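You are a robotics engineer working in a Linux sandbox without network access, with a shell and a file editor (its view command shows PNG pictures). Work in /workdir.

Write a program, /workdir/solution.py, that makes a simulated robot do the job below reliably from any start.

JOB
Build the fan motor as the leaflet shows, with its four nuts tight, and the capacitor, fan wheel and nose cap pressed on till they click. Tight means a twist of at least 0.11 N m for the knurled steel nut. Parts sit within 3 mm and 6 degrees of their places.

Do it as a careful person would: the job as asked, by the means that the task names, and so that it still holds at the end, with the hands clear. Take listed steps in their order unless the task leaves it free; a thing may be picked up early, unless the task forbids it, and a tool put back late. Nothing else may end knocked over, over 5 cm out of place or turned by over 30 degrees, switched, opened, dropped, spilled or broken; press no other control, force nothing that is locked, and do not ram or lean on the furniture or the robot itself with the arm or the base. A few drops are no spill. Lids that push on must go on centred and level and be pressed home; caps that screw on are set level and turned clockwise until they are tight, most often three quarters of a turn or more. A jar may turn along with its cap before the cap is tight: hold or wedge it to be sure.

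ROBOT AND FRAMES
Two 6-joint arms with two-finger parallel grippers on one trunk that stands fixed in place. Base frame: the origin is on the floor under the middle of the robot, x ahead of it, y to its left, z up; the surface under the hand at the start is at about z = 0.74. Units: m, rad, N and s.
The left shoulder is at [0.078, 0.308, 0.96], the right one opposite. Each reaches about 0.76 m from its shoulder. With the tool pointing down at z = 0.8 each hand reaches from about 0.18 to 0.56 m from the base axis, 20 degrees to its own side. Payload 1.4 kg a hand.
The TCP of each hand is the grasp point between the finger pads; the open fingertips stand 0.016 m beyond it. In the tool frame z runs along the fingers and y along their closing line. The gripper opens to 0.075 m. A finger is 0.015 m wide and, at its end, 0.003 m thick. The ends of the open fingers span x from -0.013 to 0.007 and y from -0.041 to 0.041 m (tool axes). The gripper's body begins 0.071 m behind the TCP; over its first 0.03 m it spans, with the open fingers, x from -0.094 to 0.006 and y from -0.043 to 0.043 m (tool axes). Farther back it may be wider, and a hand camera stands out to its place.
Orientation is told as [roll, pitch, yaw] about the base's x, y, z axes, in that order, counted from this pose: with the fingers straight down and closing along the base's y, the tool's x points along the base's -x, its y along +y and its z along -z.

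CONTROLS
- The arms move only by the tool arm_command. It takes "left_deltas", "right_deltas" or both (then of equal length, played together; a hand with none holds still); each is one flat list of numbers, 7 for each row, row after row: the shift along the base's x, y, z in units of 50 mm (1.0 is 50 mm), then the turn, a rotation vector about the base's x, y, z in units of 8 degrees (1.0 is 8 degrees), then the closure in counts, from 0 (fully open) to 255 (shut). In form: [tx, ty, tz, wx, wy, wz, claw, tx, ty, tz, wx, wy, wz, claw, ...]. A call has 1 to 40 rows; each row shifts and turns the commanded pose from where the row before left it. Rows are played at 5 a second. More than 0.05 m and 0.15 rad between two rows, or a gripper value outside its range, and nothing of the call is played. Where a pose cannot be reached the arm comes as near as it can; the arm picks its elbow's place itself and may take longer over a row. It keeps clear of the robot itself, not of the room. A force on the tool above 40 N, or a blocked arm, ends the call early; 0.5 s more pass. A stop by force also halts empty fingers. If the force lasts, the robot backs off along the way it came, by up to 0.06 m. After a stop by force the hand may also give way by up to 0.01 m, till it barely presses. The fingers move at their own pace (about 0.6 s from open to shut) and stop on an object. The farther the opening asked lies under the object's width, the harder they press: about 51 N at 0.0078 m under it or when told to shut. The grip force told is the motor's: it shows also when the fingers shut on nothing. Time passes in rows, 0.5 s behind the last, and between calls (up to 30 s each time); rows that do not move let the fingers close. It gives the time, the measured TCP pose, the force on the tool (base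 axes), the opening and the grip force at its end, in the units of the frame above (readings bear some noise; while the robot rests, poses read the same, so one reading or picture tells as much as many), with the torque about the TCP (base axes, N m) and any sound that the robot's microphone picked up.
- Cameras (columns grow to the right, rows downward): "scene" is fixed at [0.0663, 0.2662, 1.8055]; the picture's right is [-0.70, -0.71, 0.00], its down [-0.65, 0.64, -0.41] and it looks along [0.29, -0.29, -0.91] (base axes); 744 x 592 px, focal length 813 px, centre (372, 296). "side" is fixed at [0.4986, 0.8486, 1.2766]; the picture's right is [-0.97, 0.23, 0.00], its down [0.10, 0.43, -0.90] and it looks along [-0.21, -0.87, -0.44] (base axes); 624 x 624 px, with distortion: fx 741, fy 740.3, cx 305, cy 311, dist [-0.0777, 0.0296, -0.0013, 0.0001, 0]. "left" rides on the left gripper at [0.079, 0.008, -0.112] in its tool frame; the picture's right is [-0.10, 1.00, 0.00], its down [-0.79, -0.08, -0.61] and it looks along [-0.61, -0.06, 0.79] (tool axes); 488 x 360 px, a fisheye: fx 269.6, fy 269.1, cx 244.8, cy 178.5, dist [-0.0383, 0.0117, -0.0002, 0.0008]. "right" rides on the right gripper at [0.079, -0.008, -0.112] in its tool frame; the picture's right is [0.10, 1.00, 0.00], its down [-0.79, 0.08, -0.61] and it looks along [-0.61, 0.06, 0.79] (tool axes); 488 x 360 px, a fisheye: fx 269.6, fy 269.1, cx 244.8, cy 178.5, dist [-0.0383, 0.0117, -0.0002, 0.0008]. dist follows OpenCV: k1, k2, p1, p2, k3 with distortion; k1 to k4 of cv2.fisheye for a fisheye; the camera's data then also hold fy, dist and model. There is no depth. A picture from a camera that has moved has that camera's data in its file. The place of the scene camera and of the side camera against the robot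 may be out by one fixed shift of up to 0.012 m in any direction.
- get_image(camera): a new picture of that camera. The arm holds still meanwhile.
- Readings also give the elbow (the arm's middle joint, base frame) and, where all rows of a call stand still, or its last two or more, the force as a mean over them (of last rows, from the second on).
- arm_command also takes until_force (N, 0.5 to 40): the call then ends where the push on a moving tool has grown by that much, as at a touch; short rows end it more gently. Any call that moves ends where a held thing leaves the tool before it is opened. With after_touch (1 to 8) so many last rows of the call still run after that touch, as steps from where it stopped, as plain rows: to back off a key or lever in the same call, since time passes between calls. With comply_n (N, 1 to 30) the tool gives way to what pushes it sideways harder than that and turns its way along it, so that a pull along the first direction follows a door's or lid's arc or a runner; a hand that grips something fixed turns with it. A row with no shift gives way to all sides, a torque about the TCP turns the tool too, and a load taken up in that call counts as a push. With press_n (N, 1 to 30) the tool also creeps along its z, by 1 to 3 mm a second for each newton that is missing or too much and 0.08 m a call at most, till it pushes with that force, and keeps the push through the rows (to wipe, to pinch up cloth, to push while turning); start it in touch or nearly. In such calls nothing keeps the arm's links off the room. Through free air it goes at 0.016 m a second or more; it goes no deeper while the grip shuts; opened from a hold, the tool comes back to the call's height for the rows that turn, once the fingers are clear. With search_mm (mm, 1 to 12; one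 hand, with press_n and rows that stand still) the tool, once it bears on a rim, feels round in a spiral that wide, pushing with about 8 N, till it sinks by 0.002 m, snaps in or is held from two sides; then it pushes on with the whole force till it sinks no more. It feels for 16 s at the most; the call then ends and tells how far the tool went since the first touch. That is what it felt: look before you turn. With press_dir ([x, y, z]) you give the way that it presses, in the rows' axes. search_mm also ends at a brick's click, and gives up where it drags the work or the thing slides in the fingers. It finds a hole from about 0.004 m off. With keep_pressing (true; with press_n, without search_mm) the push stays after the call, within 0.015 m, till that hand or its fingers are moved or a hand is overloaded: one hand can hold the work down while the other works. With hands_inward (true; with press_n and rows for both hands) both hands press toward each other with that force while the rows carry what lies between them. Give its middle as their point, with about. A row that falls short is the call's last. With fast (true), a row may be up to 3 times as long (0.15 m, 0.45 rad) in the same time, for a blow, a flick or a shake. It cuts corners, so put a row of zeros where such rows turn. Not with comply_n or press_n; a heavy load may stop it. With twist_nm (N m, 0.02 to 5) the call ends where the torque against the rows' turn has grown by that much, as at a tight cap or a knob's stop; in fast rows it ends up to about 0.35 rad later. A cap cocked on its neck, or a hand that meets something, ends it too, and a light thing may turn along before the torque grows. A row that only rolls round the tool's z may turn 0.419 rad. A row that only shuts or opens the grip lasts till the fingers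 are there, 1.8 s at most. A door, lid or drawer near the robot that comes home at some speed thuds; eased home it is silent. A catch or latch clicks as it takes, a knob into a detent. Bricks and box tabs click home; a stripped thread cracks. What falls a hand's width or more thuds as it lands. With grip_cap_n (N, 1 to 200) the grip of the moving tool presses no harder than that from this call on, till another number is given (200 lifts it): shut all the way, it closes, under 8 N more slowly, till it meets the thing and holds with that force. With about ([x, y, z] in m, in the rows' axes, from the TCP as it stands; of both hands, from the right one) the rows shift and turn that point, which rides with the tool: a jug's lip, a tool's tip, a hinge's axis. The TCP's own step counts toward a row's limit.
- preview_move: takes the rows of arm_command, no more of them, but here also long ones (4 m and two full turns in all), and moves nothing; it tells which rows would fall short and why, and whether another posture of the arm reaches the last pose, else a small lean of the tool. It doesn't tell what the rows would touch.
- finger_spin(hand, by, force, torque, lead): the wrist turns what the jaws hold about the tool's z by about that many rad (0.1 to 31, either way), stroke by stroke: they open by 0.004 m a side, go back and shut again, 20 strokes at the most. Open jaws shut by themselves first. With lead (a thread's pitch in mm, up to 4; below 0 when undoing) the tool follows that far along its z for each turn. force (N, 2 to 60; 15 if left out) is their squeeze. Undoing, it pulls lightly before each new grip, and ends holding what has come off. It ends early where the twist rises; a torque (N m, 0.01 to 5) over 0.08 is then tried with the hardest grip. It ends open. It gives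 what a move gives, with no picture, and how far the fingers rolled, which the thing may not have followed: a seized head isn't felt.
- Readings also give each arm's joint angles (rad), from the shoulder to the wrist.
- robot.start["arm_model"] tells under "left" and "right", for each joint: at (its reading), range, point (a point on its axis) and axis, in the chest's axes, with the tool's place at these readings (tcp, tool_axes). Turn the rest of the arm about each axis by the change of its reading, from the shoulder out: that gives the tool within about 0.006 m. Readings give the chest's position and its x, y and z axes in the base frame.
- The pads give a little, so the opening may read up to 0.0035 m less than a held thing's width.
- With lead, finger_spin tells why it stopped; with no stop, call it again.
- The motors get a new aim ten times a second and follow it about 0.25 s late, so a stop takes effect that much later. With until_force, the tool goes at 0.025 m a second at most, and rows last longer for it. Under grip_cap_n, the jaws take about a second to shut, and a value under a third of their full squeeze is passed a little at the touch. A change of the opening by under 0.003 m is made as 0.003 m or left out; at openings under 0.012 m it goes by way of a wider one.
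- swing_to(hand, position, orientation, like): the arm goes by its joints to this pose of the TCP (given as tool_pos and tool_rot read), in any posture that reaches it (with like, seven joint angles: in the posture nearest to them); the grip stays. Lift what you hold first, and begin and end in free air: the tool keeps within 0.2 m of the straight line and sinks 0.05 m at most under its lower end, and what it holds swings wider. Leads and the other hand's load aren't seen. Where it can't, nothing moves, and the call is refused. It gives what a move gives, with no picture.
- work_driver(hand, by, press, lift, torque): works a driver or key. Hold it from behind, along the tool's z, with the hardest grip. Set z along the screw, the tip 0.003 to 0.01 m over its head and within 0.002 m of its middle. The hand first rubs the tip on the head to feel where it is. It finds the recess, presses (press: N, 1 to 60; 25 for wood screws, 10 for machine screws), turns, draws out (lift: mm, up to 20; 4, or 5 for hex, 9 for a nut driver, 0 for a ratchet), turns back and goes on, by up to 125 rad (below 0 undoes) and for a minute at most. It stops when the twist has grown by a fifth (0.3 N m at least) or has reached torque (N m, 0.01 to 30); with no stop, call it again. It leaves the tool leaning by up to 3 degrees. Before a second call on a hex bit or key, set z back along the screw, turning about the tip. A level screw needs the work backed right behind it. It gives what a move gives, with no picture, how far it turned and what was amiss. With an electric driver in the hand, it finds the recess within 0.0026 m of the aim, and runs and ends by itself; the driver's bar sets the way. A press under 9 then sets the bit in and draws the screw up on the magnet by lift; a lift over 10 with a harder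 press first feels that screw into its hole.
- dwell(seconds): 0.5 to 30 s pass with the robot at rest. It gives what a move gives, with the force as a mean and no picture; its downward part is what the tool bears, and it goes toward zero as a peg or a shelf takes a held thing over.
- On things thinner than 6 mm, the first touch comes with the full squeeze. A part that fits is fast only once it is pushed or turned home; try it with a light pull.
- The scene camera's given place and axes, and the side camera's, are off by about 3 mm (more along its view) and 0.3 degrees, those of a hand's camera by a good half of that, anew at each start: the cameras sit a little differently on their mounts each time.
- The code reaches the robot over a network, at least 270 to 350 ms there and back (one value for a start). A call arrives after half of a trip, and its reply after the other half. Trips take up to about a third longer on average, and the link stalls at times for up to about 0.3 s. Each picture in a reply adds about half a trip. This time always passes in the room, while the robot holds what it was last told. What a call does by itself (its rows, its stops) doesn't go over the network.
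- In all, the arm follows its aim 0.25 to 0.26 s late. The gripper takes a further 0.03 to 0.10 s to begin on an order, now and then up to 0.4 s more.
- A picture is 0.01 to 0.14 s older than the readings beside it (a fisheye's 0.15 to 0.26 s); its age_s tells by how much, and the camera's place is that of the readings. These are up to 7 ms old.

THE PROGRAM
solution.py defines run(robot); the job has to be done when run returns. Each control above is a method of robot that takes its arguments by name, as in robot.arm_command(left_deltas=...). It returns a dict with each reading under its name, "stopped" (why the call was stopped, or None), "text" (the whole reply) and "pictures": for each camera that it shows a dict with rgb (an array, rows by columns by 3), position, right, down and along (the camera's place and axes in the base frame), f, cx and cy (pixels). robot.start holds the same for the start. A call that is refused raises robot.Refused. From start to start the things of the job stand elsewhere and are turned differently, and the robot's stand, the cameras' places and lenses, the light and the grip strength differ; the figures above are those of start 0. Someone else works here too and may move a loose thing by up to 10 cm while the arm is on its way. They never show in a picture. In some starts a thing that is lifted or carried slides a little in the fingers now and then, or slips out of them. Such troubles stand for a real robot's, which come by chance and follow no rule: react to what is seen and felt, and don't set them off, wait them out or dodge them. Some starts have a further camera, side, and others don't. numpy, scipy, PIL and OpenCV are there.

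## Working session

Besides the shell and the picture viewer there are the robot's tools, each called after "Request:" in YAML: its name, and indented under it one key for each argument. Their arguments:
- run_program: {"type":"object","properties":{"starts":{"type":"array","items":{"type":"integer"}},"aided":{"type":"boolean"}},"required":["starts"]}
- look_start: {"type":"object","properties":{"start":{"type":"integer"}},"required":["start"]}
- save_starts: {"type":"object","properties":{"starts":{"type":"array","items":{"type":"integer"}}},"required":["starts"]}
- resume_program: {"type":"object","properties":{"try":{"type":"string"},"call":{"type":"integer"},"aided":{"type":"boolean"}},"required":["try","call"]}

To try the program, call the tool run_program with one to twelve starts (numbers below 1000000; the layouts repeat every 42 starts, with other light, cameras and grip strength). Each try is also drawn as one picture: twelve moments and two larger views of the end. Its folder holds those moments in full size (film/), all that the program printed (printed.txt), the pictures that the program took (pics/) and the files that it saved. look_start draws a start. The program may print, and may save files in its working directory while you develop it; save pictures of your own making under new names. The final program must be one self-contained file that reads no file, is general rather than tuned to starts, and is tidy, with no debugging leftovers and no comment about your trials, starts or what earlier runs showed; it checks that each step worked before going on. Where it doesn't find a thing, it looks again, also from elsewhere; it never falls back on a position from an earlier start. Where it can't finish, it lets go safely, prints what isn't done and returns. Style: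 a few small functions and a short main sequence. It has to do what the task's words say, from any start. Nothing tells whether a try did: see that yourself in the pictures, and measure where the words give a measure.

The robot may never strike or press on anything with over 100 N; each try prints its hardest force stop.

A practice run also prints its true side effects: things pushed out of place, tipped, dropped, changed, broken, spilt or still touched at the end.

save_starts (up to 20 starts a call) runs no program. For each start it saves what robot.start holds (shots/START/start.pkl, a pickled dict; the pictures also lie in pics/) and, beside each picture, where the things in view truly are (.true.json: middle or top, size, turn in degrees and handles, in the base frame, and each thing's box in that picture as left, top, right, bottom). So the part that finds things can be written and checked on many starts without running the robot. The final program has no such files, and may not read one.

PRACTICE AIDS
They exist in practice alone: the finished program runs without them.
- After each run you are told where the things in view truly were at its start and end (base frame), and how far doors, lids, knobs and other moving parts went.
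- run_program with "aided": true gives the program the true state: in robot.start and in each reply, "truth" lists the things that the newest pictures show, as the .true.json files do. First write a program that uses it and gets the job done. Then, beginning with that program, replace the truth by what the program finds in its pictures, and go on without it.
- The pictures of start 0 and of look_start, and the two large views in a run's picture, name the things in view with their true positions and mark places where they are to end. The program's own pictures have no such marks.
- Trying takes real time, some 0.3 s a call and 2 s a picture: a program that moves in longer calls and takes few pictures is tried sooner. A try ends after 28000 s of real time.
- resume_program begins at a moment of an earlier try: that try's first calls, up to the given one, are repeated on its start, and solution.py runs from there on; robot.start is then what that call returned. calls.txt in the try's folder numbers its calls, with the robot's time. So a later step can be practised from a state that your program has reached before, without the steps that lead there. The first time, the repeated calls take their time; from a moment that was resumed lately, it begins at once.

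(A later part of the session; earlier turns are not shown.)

View /workdir/runs/036_start217/film.png

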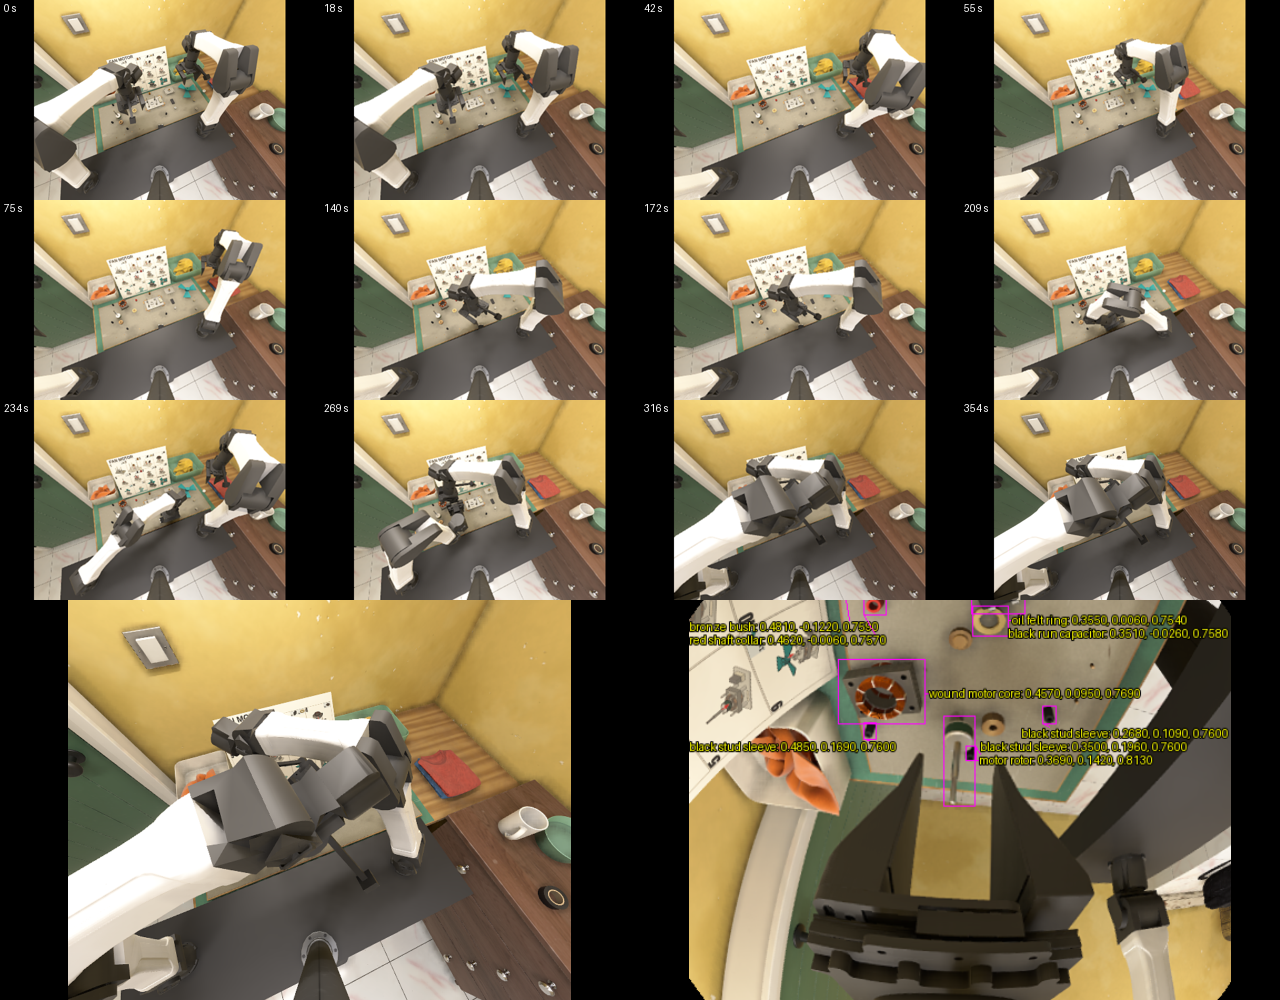

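```bash
cd /workdir && for r in 035 036; do grep -H -A3 "hold off plan" runs/${r}_start*/log.txt | grep "cross ends" | grep -E "ends \[ ?-" | head -20; done; grep -H "MOVE hand" runs/03[3456]_start*/log.txt | cut -c1-260; cat src/e_chain.py
```

```text
runs/036_start217/log.txt-   cross ends [-10.5  20. ] margin 1.9 top 0.434
runs/033_start144/log.txt:MOVE hand 4.3 rotor at [1.0, 216.0, 17.0] tilt 89 yaw 61 left head -28 lean -10 q [-0.4, 0.9, -0.2, 1.1, 0.0, 0.1] -> left head -75 lean 77 q [-0.5, 0.5, 0.9, -1.0, -0.8, 0.3] rotor at [-18.0, 66.0, 107.0] tilt 2 yaw 14
runs/035_start186/log.txt:MOVE hand 4.4 rotor at [1.0, 216.0, 17.0] tilt 90 yaw 61 left head -28 lean -10 q [-0.4, 0.9, -0.2, 1.1, 0.0, 0.1] -> left head -75 lean 77 q [-0.5, 0.5, 0.9, -1.0, -0.8, 0.3] rotor at [-18.0, 67.0, 107.0] tilt 2 yaw 14
runs/035_start292/log.txt:MOVE hand 7.7 capacitor at [-110.0, -41.0, 7.0] tilt 90 yaw -136 left head -46 lean 25 q [-1.1, 0.9, -0.2, 0.4, 0.1, -0.2] -> left head 75 lean -65 q [-0.4, 0.6, 0.4, 0.3, -1.1, -1.8] capacitor at [-64.0, 112.0, 151.0] tilt 2 yaw -14
runs/035_start337/log.txt:MOVE hand 7.4 capacitor at [70.0, 121.0, 7.0] tilt 90 yaw -90 left head 0 lean 25 q [-0.7, 0.8, -0.1, 0.5, 0.3, -0.6] -> left head 75 lean -65 q [-0.3, 0.6, 0.3, 0.4, -1.1, -1.7] capacitor at [-14.0, 109.0, 150.0] tilt 2 yaw -14
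runs/035_start451/log.txt:MOVE hand 7.4 capacitor at [-130.0, -2.0, 7.0] tilt 89 yaw -179 left head -89 lean 25 q [-0.8, 1.0, -0.4, 0.6, -0.3, 0.7] -> left head 75 lean -64 q [-0.3, 0.6, 0.4, 0.4, -1.1, -1.7] capacitor at [-164.0, 111.0, 151.0] tilt 2 yaw -14
runs/035_start630/log.txt:MOVE hand 11.3 capacitor at [-177.0, 12.0, 7.0] tilt 89 yaw 173 left head -96 lean 15 q [-1.0, 0.5, 0.5, 0.3, -0.2, 0.7] -> left head 75 lean -74 q [-0.3, 0.6, 0.4, 0.1, -1.3, -1.9] capacitor at [-66.0, 10.0, 149.0] tilt 2 yaw -14
runs/036_start217/log.txt:MOVE hand 13.7 capacitor at [-150.0, -23.0, 7.0] tilt 89 yaw -1 left head -91 lean 0 q [-1.2, 1.2, -0.8, 1.2, -0.0, 0.4] -> left head 0 lean 89 q [-1.1, 0.5, 0.9, -1.4, 1.1, 0.0] capacitor at [-20.0, 115.0, 150.0] tilt 2 yaw 90
runs/036_start228/log.txt:MOVE hand 16.3 capacitor at [-151.0, -78.0, 7.0] tilt 89 yaw 0 left head -90 lean 0 q [-1.2, 1.3, -1.0, 1.3, -0.0, 0.4] -> left head 0 lean 89 q [-1.1, 0.5, 0.9, -1.3, 1.1, 0.1] capacitor at [-20.0, 65.0, 150.0] tilt 2 yaw 90
runs/036_start228/log.txt:MOVE hand 18.7 capacitor at [-150.0, -78.0, 7.0] tilt 89 yaw 0 left head -90 lean 0 q [-1.2, 1.3, -1.0, 1.3, -0.0, 0.4] -> left head 0 lean 89 q [-1.1, 0.5, 0.9, -1.3, 1.1, 0.1] capacitor at [-20.0, 66.0, 150.0] tilt 2 yaw 90
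runs/036_start228/log.txt:MOVE hand 10.1 capacitor at [50.0, 121.0, 7.0] tilt 90 yaw -89 left head 0 lean 25 q [-0.6, 0.7, 0.1, 0.4, 0.2, -0.5] -> left head 75 lean -65 q [-0.3, 0.7, 0.2, 0.5, -1.1, -1.7] capacitor at [-15.0, 58.0, 151.0] tilt 2 yaw -14
runs/036_start246/log.txt:MOVE hand 10.4 capacitor at [-151.0, -99.0, 7.0] tilt 90 yaw -137 left head -47 lean 30 q [-1.0, 1.2, -0.8, 0.6, 0.1, -0.2] -> left head 75 lean -60 q [-0.3, 0.6, 0.2, 0.8, -1.0, -1.7] capacitor at [-168.0, 110.0, 150.0] tilt 8 yaw -1
runs/036_start268/log.txt:MOVE hand 12.0 capacitor at [11.0, 281.0, 7.0] tilt 89 yaw 0 left head 90 lean 20 q [-0.3, 0.6, 0.4, 0.7, 0.3, -1.9] -> left head 75 lean -69 q [-0.3, 0.6, 0.4, 0.2, -1.2, -1.8] capacitor at [-15.0, 59.0, 149.0] tilt 2 yaw -14
# ---------------------------------------------------------------- an arm's joints

LINKS = [frame(shift) for shift in ((0, 0, 0), (0.02, 0, 0), (0, 0, 0.264), (0.245, 0, 0.06), (0.074, 0, 0), (0, 0, 0))]
AXES = np.array([Z, Y, Y, Y, Z, X])
FLANGE = frame((0.1663, 0, -0.044), Y * np.pi / 2)
LIMITS = np.array([(-2.0, 2.0), (-1.5, 2.0), (-1.15, 1.46), (-1.52, 1.52), (-1.5, 1.5), (-2.04, 2.04)])
FULL_REACH, EASY_REACH = 0.512, 0.503  # from the shoulder to the wrist
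MASSES = np.array([0, 0, 1.2, 0.75, 0.55, 0.35, 0.6])  # lumped at the joints and in the hand, kg


def chain(angles):
    """The poses of the six joints and of the tool, seen from the shoulder."""
    poses = [np.eye(4)]
    for link, axis, angle in zip(LINKS, AXES, angles):
        poses.append(poses[-1] @ link @ frame(turn=axis * angle))
    return np.array(poses[1:] + [poses[-1] @ FLANGE])


def angles_for(tools, reach=1.0):
    """The joint angles that give these tool poses; where the arm would stretch past a reach, drawn in level."""
    wrists = tools @ inv(FLANGE)
    yaw = np.arctan2(wrists[..., 1, 3], wrists[..., 0, 3])
    cos, sin = np.cos(yaw)[..., None], np.sin(yaw)[..., None]
    x, y, z = cos * wrists[..., 0, :] + sin * wrists[..., 1, :], cos * wrists[..., 1, :] - sin * wrists[..., 0, :], wrists[..., 2, :]
    pitch, swing = np.arctan2(-z[..., 0], x[..., 0]), np.arcsin(np.clip(y[..., 0], -1, 1))
    out, up = x[..., 3] - 0.02 - 0.074 * np.cos(pitch), z[..., 3] + 0.074 * np.sin(pitch)
    out = np.minimum(out, np.sqrt(np.maximum(reach ** 2 - up ** 2, 0)))
    upper, lower = size(LINKS[2][:3, 3]), size(LINKS[3][:3, 3])
    bend = np.arccos(np.clip((out ** 2 + up ** 2 - upper ** 2 - lower ** 2) / (2 * upper * lower), -1, 1))
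    shoulder = np.arctan2(out, up) - np.arctan2(lower * np.sin(bend), upper + lower * np.cos(bend))
    elbow = bend - np.arctan2(0.245, 0.06)
    return np.stack([yaw, shoulder, elbow, pitch - shoulder - elbow, swing, np.arctan2(-y[..., 2], y[..., 1])], -1)


def leeway(angles):
    """How far the joints stay from their limits."""
    return np.minimum(angles - LIMITS[:, 0], LIMITS[:, 1] - angles).min(-1)


def weight_torques(angles):
    poses = chain(angles)
    places = np.vstack([poses[:6, :3, 3], carry(poses[6], (-0.04, 0, -0.09))])
    return np.array([np.cross(MASSES[k:] @ (places[k:] - places[k]), -9.81 * Z) @ poses[k, :3, :3] @ AXES[k]
                     for k in range(6)])
```

```bash
cd /workdir && for s in 211 240 241 228 246; do echo == $s; grep -E "found nut|MOVE|TROUBLE|again|ends nut|=====|gap " runs/036_start$s/log.txt | cut -c1-230 | awk '/=====.*nut/{p=1} /found nut/||p' | head -36; done
```

```text
== 211
  found nut at [-204.0, -233.0, -3.0] tilt 0 yaw 0 q 0.69
  found nut at [-151.0, -322.0, 8.0] tilt 0 yaw 0 q 0.63
  found nut at [-171.0, -121.0, 8.0] tilt 0 yaw 0 q 0.54
  found nut at [-150.0, -295.0, 8.0] tilt 0 yaw 0 q 0.50
===== 11nut
TROUBLE no hand can take the nut to its place call 76
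  ends nut 0.63 28.1 | 0.41 20.9 |
  again nut at [-205.0, -233.0, -3.0] tilt 0 yaw 0 q 0.62
MOVE seat 2.9 nut at [-151.0, -322.0, 8.0] tilt 0 yaw 0 right head -89 lean 20 q [-0.6, 0.1, 1.1, 0.2, -0.3, 1.0] -> right head 29 lean 20 q [0.4, 0.4, 0.3, 0.5, 0.0, -0.1] 
  ends nut 0.59 25.5 | 0.36 14.2 |
  gap 13.9 force 58.4
TROUBLE a nut does not go on its stud call 194
  ends nut 0.63 29.7 | 0.44 25.1 |
  again nut at [-151.0, -321.0, 8.0] tilt 0 yaw 0 q 0.63
MOVE seat 3.4 nut at [-151.0, -321.0, 8.0] tilt 0 yaw 0 right head -90 lean 20 q [-0.6, 0.1, 1.1, 0.2, -0.3, 1.0] -> right head 74 lean 20 q [0.4, 0.4, 0.3, 0.7, 0.3, -0.9] 
  ends nut 0.51 21.4 | 0.28 8.1 |
  gap 13.0 force 58.0
TROUBLE a nut does not go on its stud call 317
  ends nut 0.61 28.4 | 0.38 18.9 |
  again nut at [-153.0, -317.0, 8.0] tilt 0 yaw 0 q 0.61
MOVE mat 26.0 nut at [-205.0, -233.0, -3.0] tilt 0 yaw 0 right head 0 lean -20 q [-0.2, 0.5, 0.9, 0.6, -0.1, -0.2] -> right head 0 lean -20 q [-0.1, 0.8, 0.1, 1.0, -0.0, -0.1] nut at [-50.0, -240.0, 8.0] tilt 0 yaw 0
  gap 13.4 force 58.1
  ends nut 0.70 34.2 | 0.39 20.4 |
  again nut at [-49.0, -239.0, 8.0] tilt 0 yaw 0 q 0.70
MOVE seat 2.8 nut at [-49.0, -239.0, 8.0] tilt 0 yaw 0 right head -14 lean 20 q [-0.2, 0.3, 0.9, 0.1, -0.0, 0.1] -> right head -16 lean 20 q [0.5, 0.4, 0.3, 0.6, -0.2, 0.7] 
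  ends nut 0.59 27.3 | 0.37 15.8 |
  gap 13.9 force 57.5
TROUBLE a nut does not go on its stud call 456
  ends nut 0.70 34.8 | 0.43 23.9 |
  again nut at [-50.0, -240.0, 8.0] tilt 0 yaw 0 q 0.71
MOVE seat 3.5 nut at [-50.0, -240.0, 8.0] tilt 0 yaw 0 right head -14 lean 20 q [-0.2, 0.3, 0.9, 0.1, -0.0, 0.1] -> right head 118 lean 20 q [0.4, 0.6, 0.1, 1.0, 0.4, -1.7] 
  ends nut 0.61 25.9 | 0.36 14.6 |
  gap 14.1 force 58.0
== 240
  found nut at [-222.0, -34.0, -6.0] tilt 179 yaw 0 q 0.54
  found nut at [-150.0, -339.0, 8.0] tilt 0 yaw 0 q 0.52
  found nut at [-222.0, -32.0, -3.0] tilt 0 yaw 0 q 0.55
  found nut at [-219.0, -204.0, -3.0] tilt 89 yaw 174 q 0.50
===== 11nut
TROUBLE no hand can take the nut to its place call 65
  ends nut 0.36 10.8 | 0.33 8.3 |
  ends nut 0.38 6.2 | 0.29 4.6 |
  again nut at [-70.0, -438.0, -3.0] tilt 90 yaw -135 q 0.43
MOVE mat 42.5 nut at [-222.0, -34.0, -6.0] tilt 179 yaw 0 right head 0 lean -30 q [0.7, 0.7, 0.5, 0.8, 0.3, 0.6] -> right head 90 lean 40 q [0.9, 0.6, 0.5, -0.1, 0.4, -0.6] nut at [-90.0, 120.0, 9.0] tilt 110 yaw 89
  gap 13.2 force 55.9
  ends nut 0.42 17.1 | 0.39 16.6 |
  again nut at [-88.0, 120.0, 8.0] tilt 89 yaw -175 q 0.42
TROUBLE no hand can take the nut to its place call 100
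  ends nut 0.53 21.2 | 0.43 16.6 |
  again nut at [-217.0, -204.0, -3.0] tilt 90 yaw 78 q 0.54
MOVE mat 27.7 nut at [-217.0, -204.0, -3.0] tilt 90 yaw 78 right head -11 lean -30 q [0.1, 0.6, 0.8, 0.7, 0.1, 0.2] -> right head 60 lean 40 q [0.9, 0.9, -0.1, 0.1, 0.1, -0.1] nut at [10.0, 220.0, 10.0] tilt 20 yaw 149
TROUBLE the nut lies in another way call 110
MOVE mat 19.9 nut at [-220.0, -206.0, -3.0] tilt 0 yaw 0 right head 0 lean -30 q [0.2, 0.6, 0.8, 0.7, 0.1, 0.1] -> right head 60 lean -29 q [0.8, 0.8, 0.2, 1.0, -0.1, -0.2] nut at [-150.0, -100.0, 8.0] tilt 0 yaw 60
  gap 14.0 force 55.9
  ends nut 0.48 19.7 | 0.39 20.6 |
  again nut at [-149.0, -101.0, 8.0] tilt 0 yaw 0 q 0.47
MOVE seat 3.0 nut at [-150.0, -339.0, 8.0] tilt 0 yaw 0 right head -89 lean 20 q [-0.4, 0.1, 1.1, 0.2, -0.3, 1.1] -> right head 44 lean 20 q [0.5, 0.5, 0.2, 0.6, 0.1, -0.2] 
  ends nut 0.47 18.7 | 0.36 14.3 |
  gap 13.8 force 55.7
TROUBLE a nut does not go on its stud call 255
  ends nut 0.59 26.7 | 0.37 18.0 |
  again nut at [-150.0, -337.0, 8.0] tilt 0 yaw 0 q 0.65
MOVE seat 3.4 nut at [-150.0, -337.0, 8.0] tilt 0 yaw 0 right head -90 lean 20 q [-0.4, 0.1, 1.1, 0.2, -0.3, 1.1] -> right head 0 lean 20 q [0.6, 0.5, 0.2, 0.6, -0.2, 0.5] 
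  ends nut 0.51 21.5 | 0.38 16.0 |
  gap 13.2 force 56.2
TROUBLE a nut does not go on its stud call 383
  ends nut 0.61 27.9 | 0.39 20.6 |
  again nut at [-151.0, -338.0, 8.0] tilt 0 yaw 0 q 0.61
MOVE seat 3.5 nut at [-151.0, -338.0, 8.0] tilt 0 yaw 0 right head -89 lean 20 q [-0.4, 0.1, 1.1, 0.2, -0.3, 1.1] -> right head 90 lean 20 q [0.5, 0.5, 0.1, 0.8, 0.3, -1.1] 
  ends nut 0.51 21.1 | 0.33 12.1 |
== 241
  found nut at [-117.0, -310.0, 8.0] tilt 0 yaw 0 q 0.68
  found nut at [-42.0, -250.0, 8.0] tilt 0 yaw 0 q 0.62
  found nut at [-215.0, -302.0, -3.0] tilt 89 yaw 99 q 0.50
  found nut at [-203.0, 42.0, -3.0] tilt 89 yaw 179 q 0.46
===== 11nut
MOVE mat 23.5 nut at [-215.0, -302.0, -3.0] tilt 89 yaw 99 right head 9 lean -20 q [-0.3, 0.8, 0.2, 0.8, -0.1, -0.4] -> right head 15 lean 49 q [0.3, 0.4, 1.1, -0.9, -0.0, 0.0] nut at [-110.0, -80.0, 10.0] tilt 20 yaw 105
  ends nut 0.55 21.8 | 0.35 11.5 |
TROUBLE the nut lies in another way call 87
MOVE mat 24.1 nut at [-215.0, -303.0, -3.0] tilt 90 yaw -87 right head 2 lean 15 q [-0.4, 0.3, 0.8, 0.1, 0.1, -0.5] -> right head 0 lean 14 q [0.0, 0.5, 0.6, 0.2, -0.0, 0.0] nut at [-130.0, -180.0, 8.0] tilt 90 yaw -90
  ends nut 0.58 25.2 | 0.46 21.8 |
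  gap 12.9 force 51.4
  ends nut 0.48 19.6 | 0.44 21.0 |
  ends nut 0.49 12.1 | 0.32 5.7 |
  again nut at [-197.0, 21.0, 8.0] tilt 90 yaw 94 q 0.52
TROUBLE no hand can take the nut to its place call 112
  ends nut 0.45 10.6 | 0.33 7.3 |
  again nut at [-129.0, -179.0, 8.0] tilt 90 yaw -169 q 0.46
MOVE seat 2.2 nut at [-117.0, -310.0, 8.0] tilt 0 yaw 0 right head -14 lean 20 q [-0.3, 0.5, 0.5, 0.1, 0.0, -0.1] -> right head 30 lean 19 q [0.3, 0.9, -0.4, 0.8, 0.1, -0.2] 
  ends nut 0.57 25.5 | 0.43 19.7 |
  gap 13.3 force 50.6
===== 12nut
MOVE seat 2.3 nut at [-42.0, -250.0, 8.0] tilt 0 yaw 0 right head -15 lean 20 q [-0.1, 0.7, 0.2, 0.3, -0.0, 0.1] -> right head 30 lean 20 q [0.5, 0.8, -0.3, 0.7, 0.0, -0.1] 
  ends nut 0.55 23.6 | 0.36 14.6 |
  gap 13.3 force 50.8
TROUBLE a nut does not go on its stud call 269
TROUBLE the right arm stopped in row 20 (right hand): the force on the tool passed its limit at 40 N (the readings are from after the stop); the commanded pose is now the measured one call 274
TROUBLE the right arm stopped in row 4 (right hand): the force on the tool passed its limit at 40 N (the readings are from after the stop); the commanded pose is now the measured one call 279
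TROUBLE the right arm stopped in row 4 (right hand): the force on the tool passed its limit at 46 N (the readings are from after the stop); the commanded pose is now the measured one call 284
TROUBLE the right arm stopped in row 4 (right hand): the force on the tool passed its limit at 43 N (the readings are from after the stop); the commanded pose is now the measured one call 289
TROUBLE the right arm stopped in row 4 (right hand): the force on the tool passed its limit at 46 N (the readings are from after the stop); the commanded pose is now the measured one call 294
== 228
  found nut at [-172.0, -403.0, 8.0] tilt 0 yaw 0 q 0.65
  found nut at [-84.0, -165.0, 8.0] tilt 0 yaw 0 q 0.64
  found nut at [45.0, -256.0, 9.0] tilt 0 yaw 0 q 0.54
  found nut at [-133.0, -424.0, -3.0] tilt 89 yaw -24 q 0.47
===== 11nut
MOVE mat 25.2 nut at [-133.0, -424.0, -3.0] tilt 89 yaw -24 right head -114 lean -20 q [-1.1, 0.6, 0.5, 0.6, 0.3, 0.9] -> right head 59 lean 49 q [0.9, 0.5, 1.0, -0.8, 0.1, -0.0] nut at [-90.0, 80.0, 10.0] tilt 19 yaw 150
  ends nut 0.36 12.5 | 0.40 12.8 |
TROUBLE the nut lies in another way call 186
MOVE mat 19.8 nut at [-133.0, -423.0, -3.0] tilt 90 yaw -15 right head -105 lean 35 q [-0.6, 0.3, 1.0, 0.0, -0.6, 1.3] -> right head 60 lean -35 q [0.9, 0.9, 0.1, 1.1, -0.1, -0.1] nut at [-150.0, -80.0, 10.0] tilt 19 yaw 150
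  ends nut 0.45 16.1 | 0.40 18.0 |
TROUBLE the nut lies in another way call 191
MOVE mat 19.5 nut at [-134.0, -424.0, -3.0] tilt 89 yaw -177 right head -87 lean 35 q [-0.6, 0.2, 1.1, -0.2, -0.5, 0.9] -> right head 60 lean -34 q [0.9, 0.9, 0.1, 1.1, -0.1, -0.1] nut at [-150.0, -80.0, 10.0] tilt 20 yaw -29
  ends nut 0.38 12.0 | 0.42 18.6 |
TROUBLE the nut lies in another way call 196
MOVE mat 17.4 nut at [-134.0, -423.0, -3.0] tilt 90 yaw 179 right head -90 lean -35 q [-1.1, 0.9, 0.1, 1.1, 0.3, 0.5] -> right head 60 lean 35 q [0.9, 0.4, 0.7, -0.3, 0.1, -0.1] nut at [-90.0, 80.0, 10.0] tilt 20 yaw -30
  ends nut 0.55 19.2 | 0.48 15.8 |
TROUBLE the arm does not get there call 204
  ends nut 0.52 24.4 | 0.45 18.3 |
  again nut at [-133.0, -424.0, -3.0] tilt 89 yaw 0 q 0.51
MOVE seat 7.8 nut at [-172.0, -403.0, 8.0] tilt 0 yaw 0 right head 15 lean 10 q [-0.8, 0.2, 1.0, 0.3, 0.2, -1.0] -> right head 30 lean 9 q [0.5, 0.6, 0.0, 0.7, 0.0, 0.1] 
  ends nut 0.55 22.4 | 0.34 13.7 |
  gap 13.9 force 52.5
TROUBLE a nut came off its stud call 321
  again none q 0.51
MOVE seat 2.9 nut at [-84.0, -165.0, 8.0] tilt 0 yaw 0 right head 44 lean 15 q [0.3, 0.2, 1.0, 0.1, 0.2, -0.4] -> right head 44 lean 15 q [0.5, 0.5, 0.2, 0.6, 0.1, -0.2] 
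  ends nut 0.54 22.5 | 0.33 12.8 |
  gap 13.2 force 53.0
TROUBLE a nut does not go on its stud call 438
== 246
  found nut at [-221.0, 68.0, -4.0] tilt 0 yaw 0 q 0.53
  found nut at [-98.0, -304.0, 8.0] tilt 0 yaw 0 q 0.53
  found nut at [-98.0, -440.0, -3.0] tilt 0 yaw 0 q 0.50
  found nut at [-187.0, 389.0, -3.0] tilt 89 yaw -179 q 0.39
===== 11nut
MOVE seat 4.5 nut at [-221.0, 68.0, -4.0] tilt 0 yaw 0 right head 59 lean 20 q [0.8, 0.5, 0.6, 0.1, 0.1, -0.2] -> right head 30 lean 20 q [0.3, 0.9, -0.5, 0.8, 0.1, -0.2] 
  ends nut 0.48 18.1 | 0.53 24.5 |
TROUBLE the nut lies in another way call 168
MOVE mat 33.3 nut at [-220.0, 68.0, -7.0] tilt 179 yaw 0 right head 89 lean 40 q [0.6, 0.5, 0.8, -0.2, 0.6, -0.8] -> right head -45 lean -30 q [-0.1, 1.0, -0.2, 1.2, 0.3, 0.6] nut at [-150.0, -160.0, 9.0] tilt 110 yaw -135
  ends nut 0.57 26.4 | 0.40 13.5 |
  gap 13.1 force 51.7
  ends nut 0.48 18.4 | 0.42 16.1 |
  ends nut 0.44 9.9 | 0.38 7.4 |
  again nut at [-148.0, -161.0, 7.0] tilt 89 yaw -133 q 0.48
MOVE mat 18.9 nut at [-187.0, 389.0, -3.0] tilt 89 yaw -179 left head 90 lean -35 q [0.4, 0.7, 0.5, 0.6, -0.6, -1.1] -> left head -45 lean 34 q [-0.6, 0.7, 0.3, -0.0, -0.1, 0.1] nut at [-90.0, 120.0, 10.0] tilt 19 yaw 45
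  ends nut 0.21 2.4 | 0.24 3.8 |
  gap 0.0 force 40.7
TROUBLE the fingers missed the nut call 200
  again none q 0.48
MOVE seat 2.2 nut at [-98.0, -304.0, 8.0] tilt 0 yaw 0 right head -15 lean 20 q [-0.3, 0.6, 0.4, 0.2, -0.0, -0.0] -> right head 30 lean 19 q [0.3, 0.9, -0.5, 0.8, 0.1, -0.2] 
  ends nut 0.60 27.5 | 0.40 18.6 |
  gap 13.1 force 52.0
===== 12nut
MOVE seat 2.9 nut at [-98.0, -440.0, -3.0] tilt 0 yaw 0 right head -29 lean 20 q [-0.6, 0.8, 0.1, 0.3, -0.0, -0.0] -> right head 44 lean 20 q [0.4, 0.8, -0.4, 0.8, 0.1, -0.3] 
  ends nut 0.10 -3.7 | 0.11 -4.4 |
TROUBLE the nut is not where it was call 339
  ends nut 0.64 29.2 | 0.36 17.4 |
  again nut at [-170.0, -468.0, -2.0] tilt 0 yaw 0 q 0.64
MOVE seat 2.9 nut at [-170.0, -468.0, -2.0] tilt 0 yaw 0 right head -44 lean 20 q [-0.7, 0.6, 0.3, 0.2, -0.1, 0.1] -> right head 44 lean 20 q [0.4, 0.8, -0.4, 0.8, 0.1, -0.3] 
  ends nut 0.47 18.8 | 0.37 15.8 |
  gap 13.4 force 52.0
TROUBLE a nut does not go on its stud call 450
TROUBLE the right arm stopped in row 32 (right hand): the held thing left the tool; the commanded pose is now the measured one call 455
  ends nut 0.52 21.5 | 0.50 26.5 |
  again nut at [-193.0, -435.0, -6.0] tilt 179 yaw 0 q 0.52
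MOVE mat 32.0 nut at [-193.0, -435.0, -6.0] tilt 179 yaw 0 right head -60 lean 45 q [-0.6, 0.5, 0.9, -0.6, -0.3, 0.3] -> right head 44 lean -24 q [0.1, 1.1, -0.4, 1.2, -0.3, -0.6] nut at [-110.0, -220.0, 9.0] tilt 110 yaw 123
```

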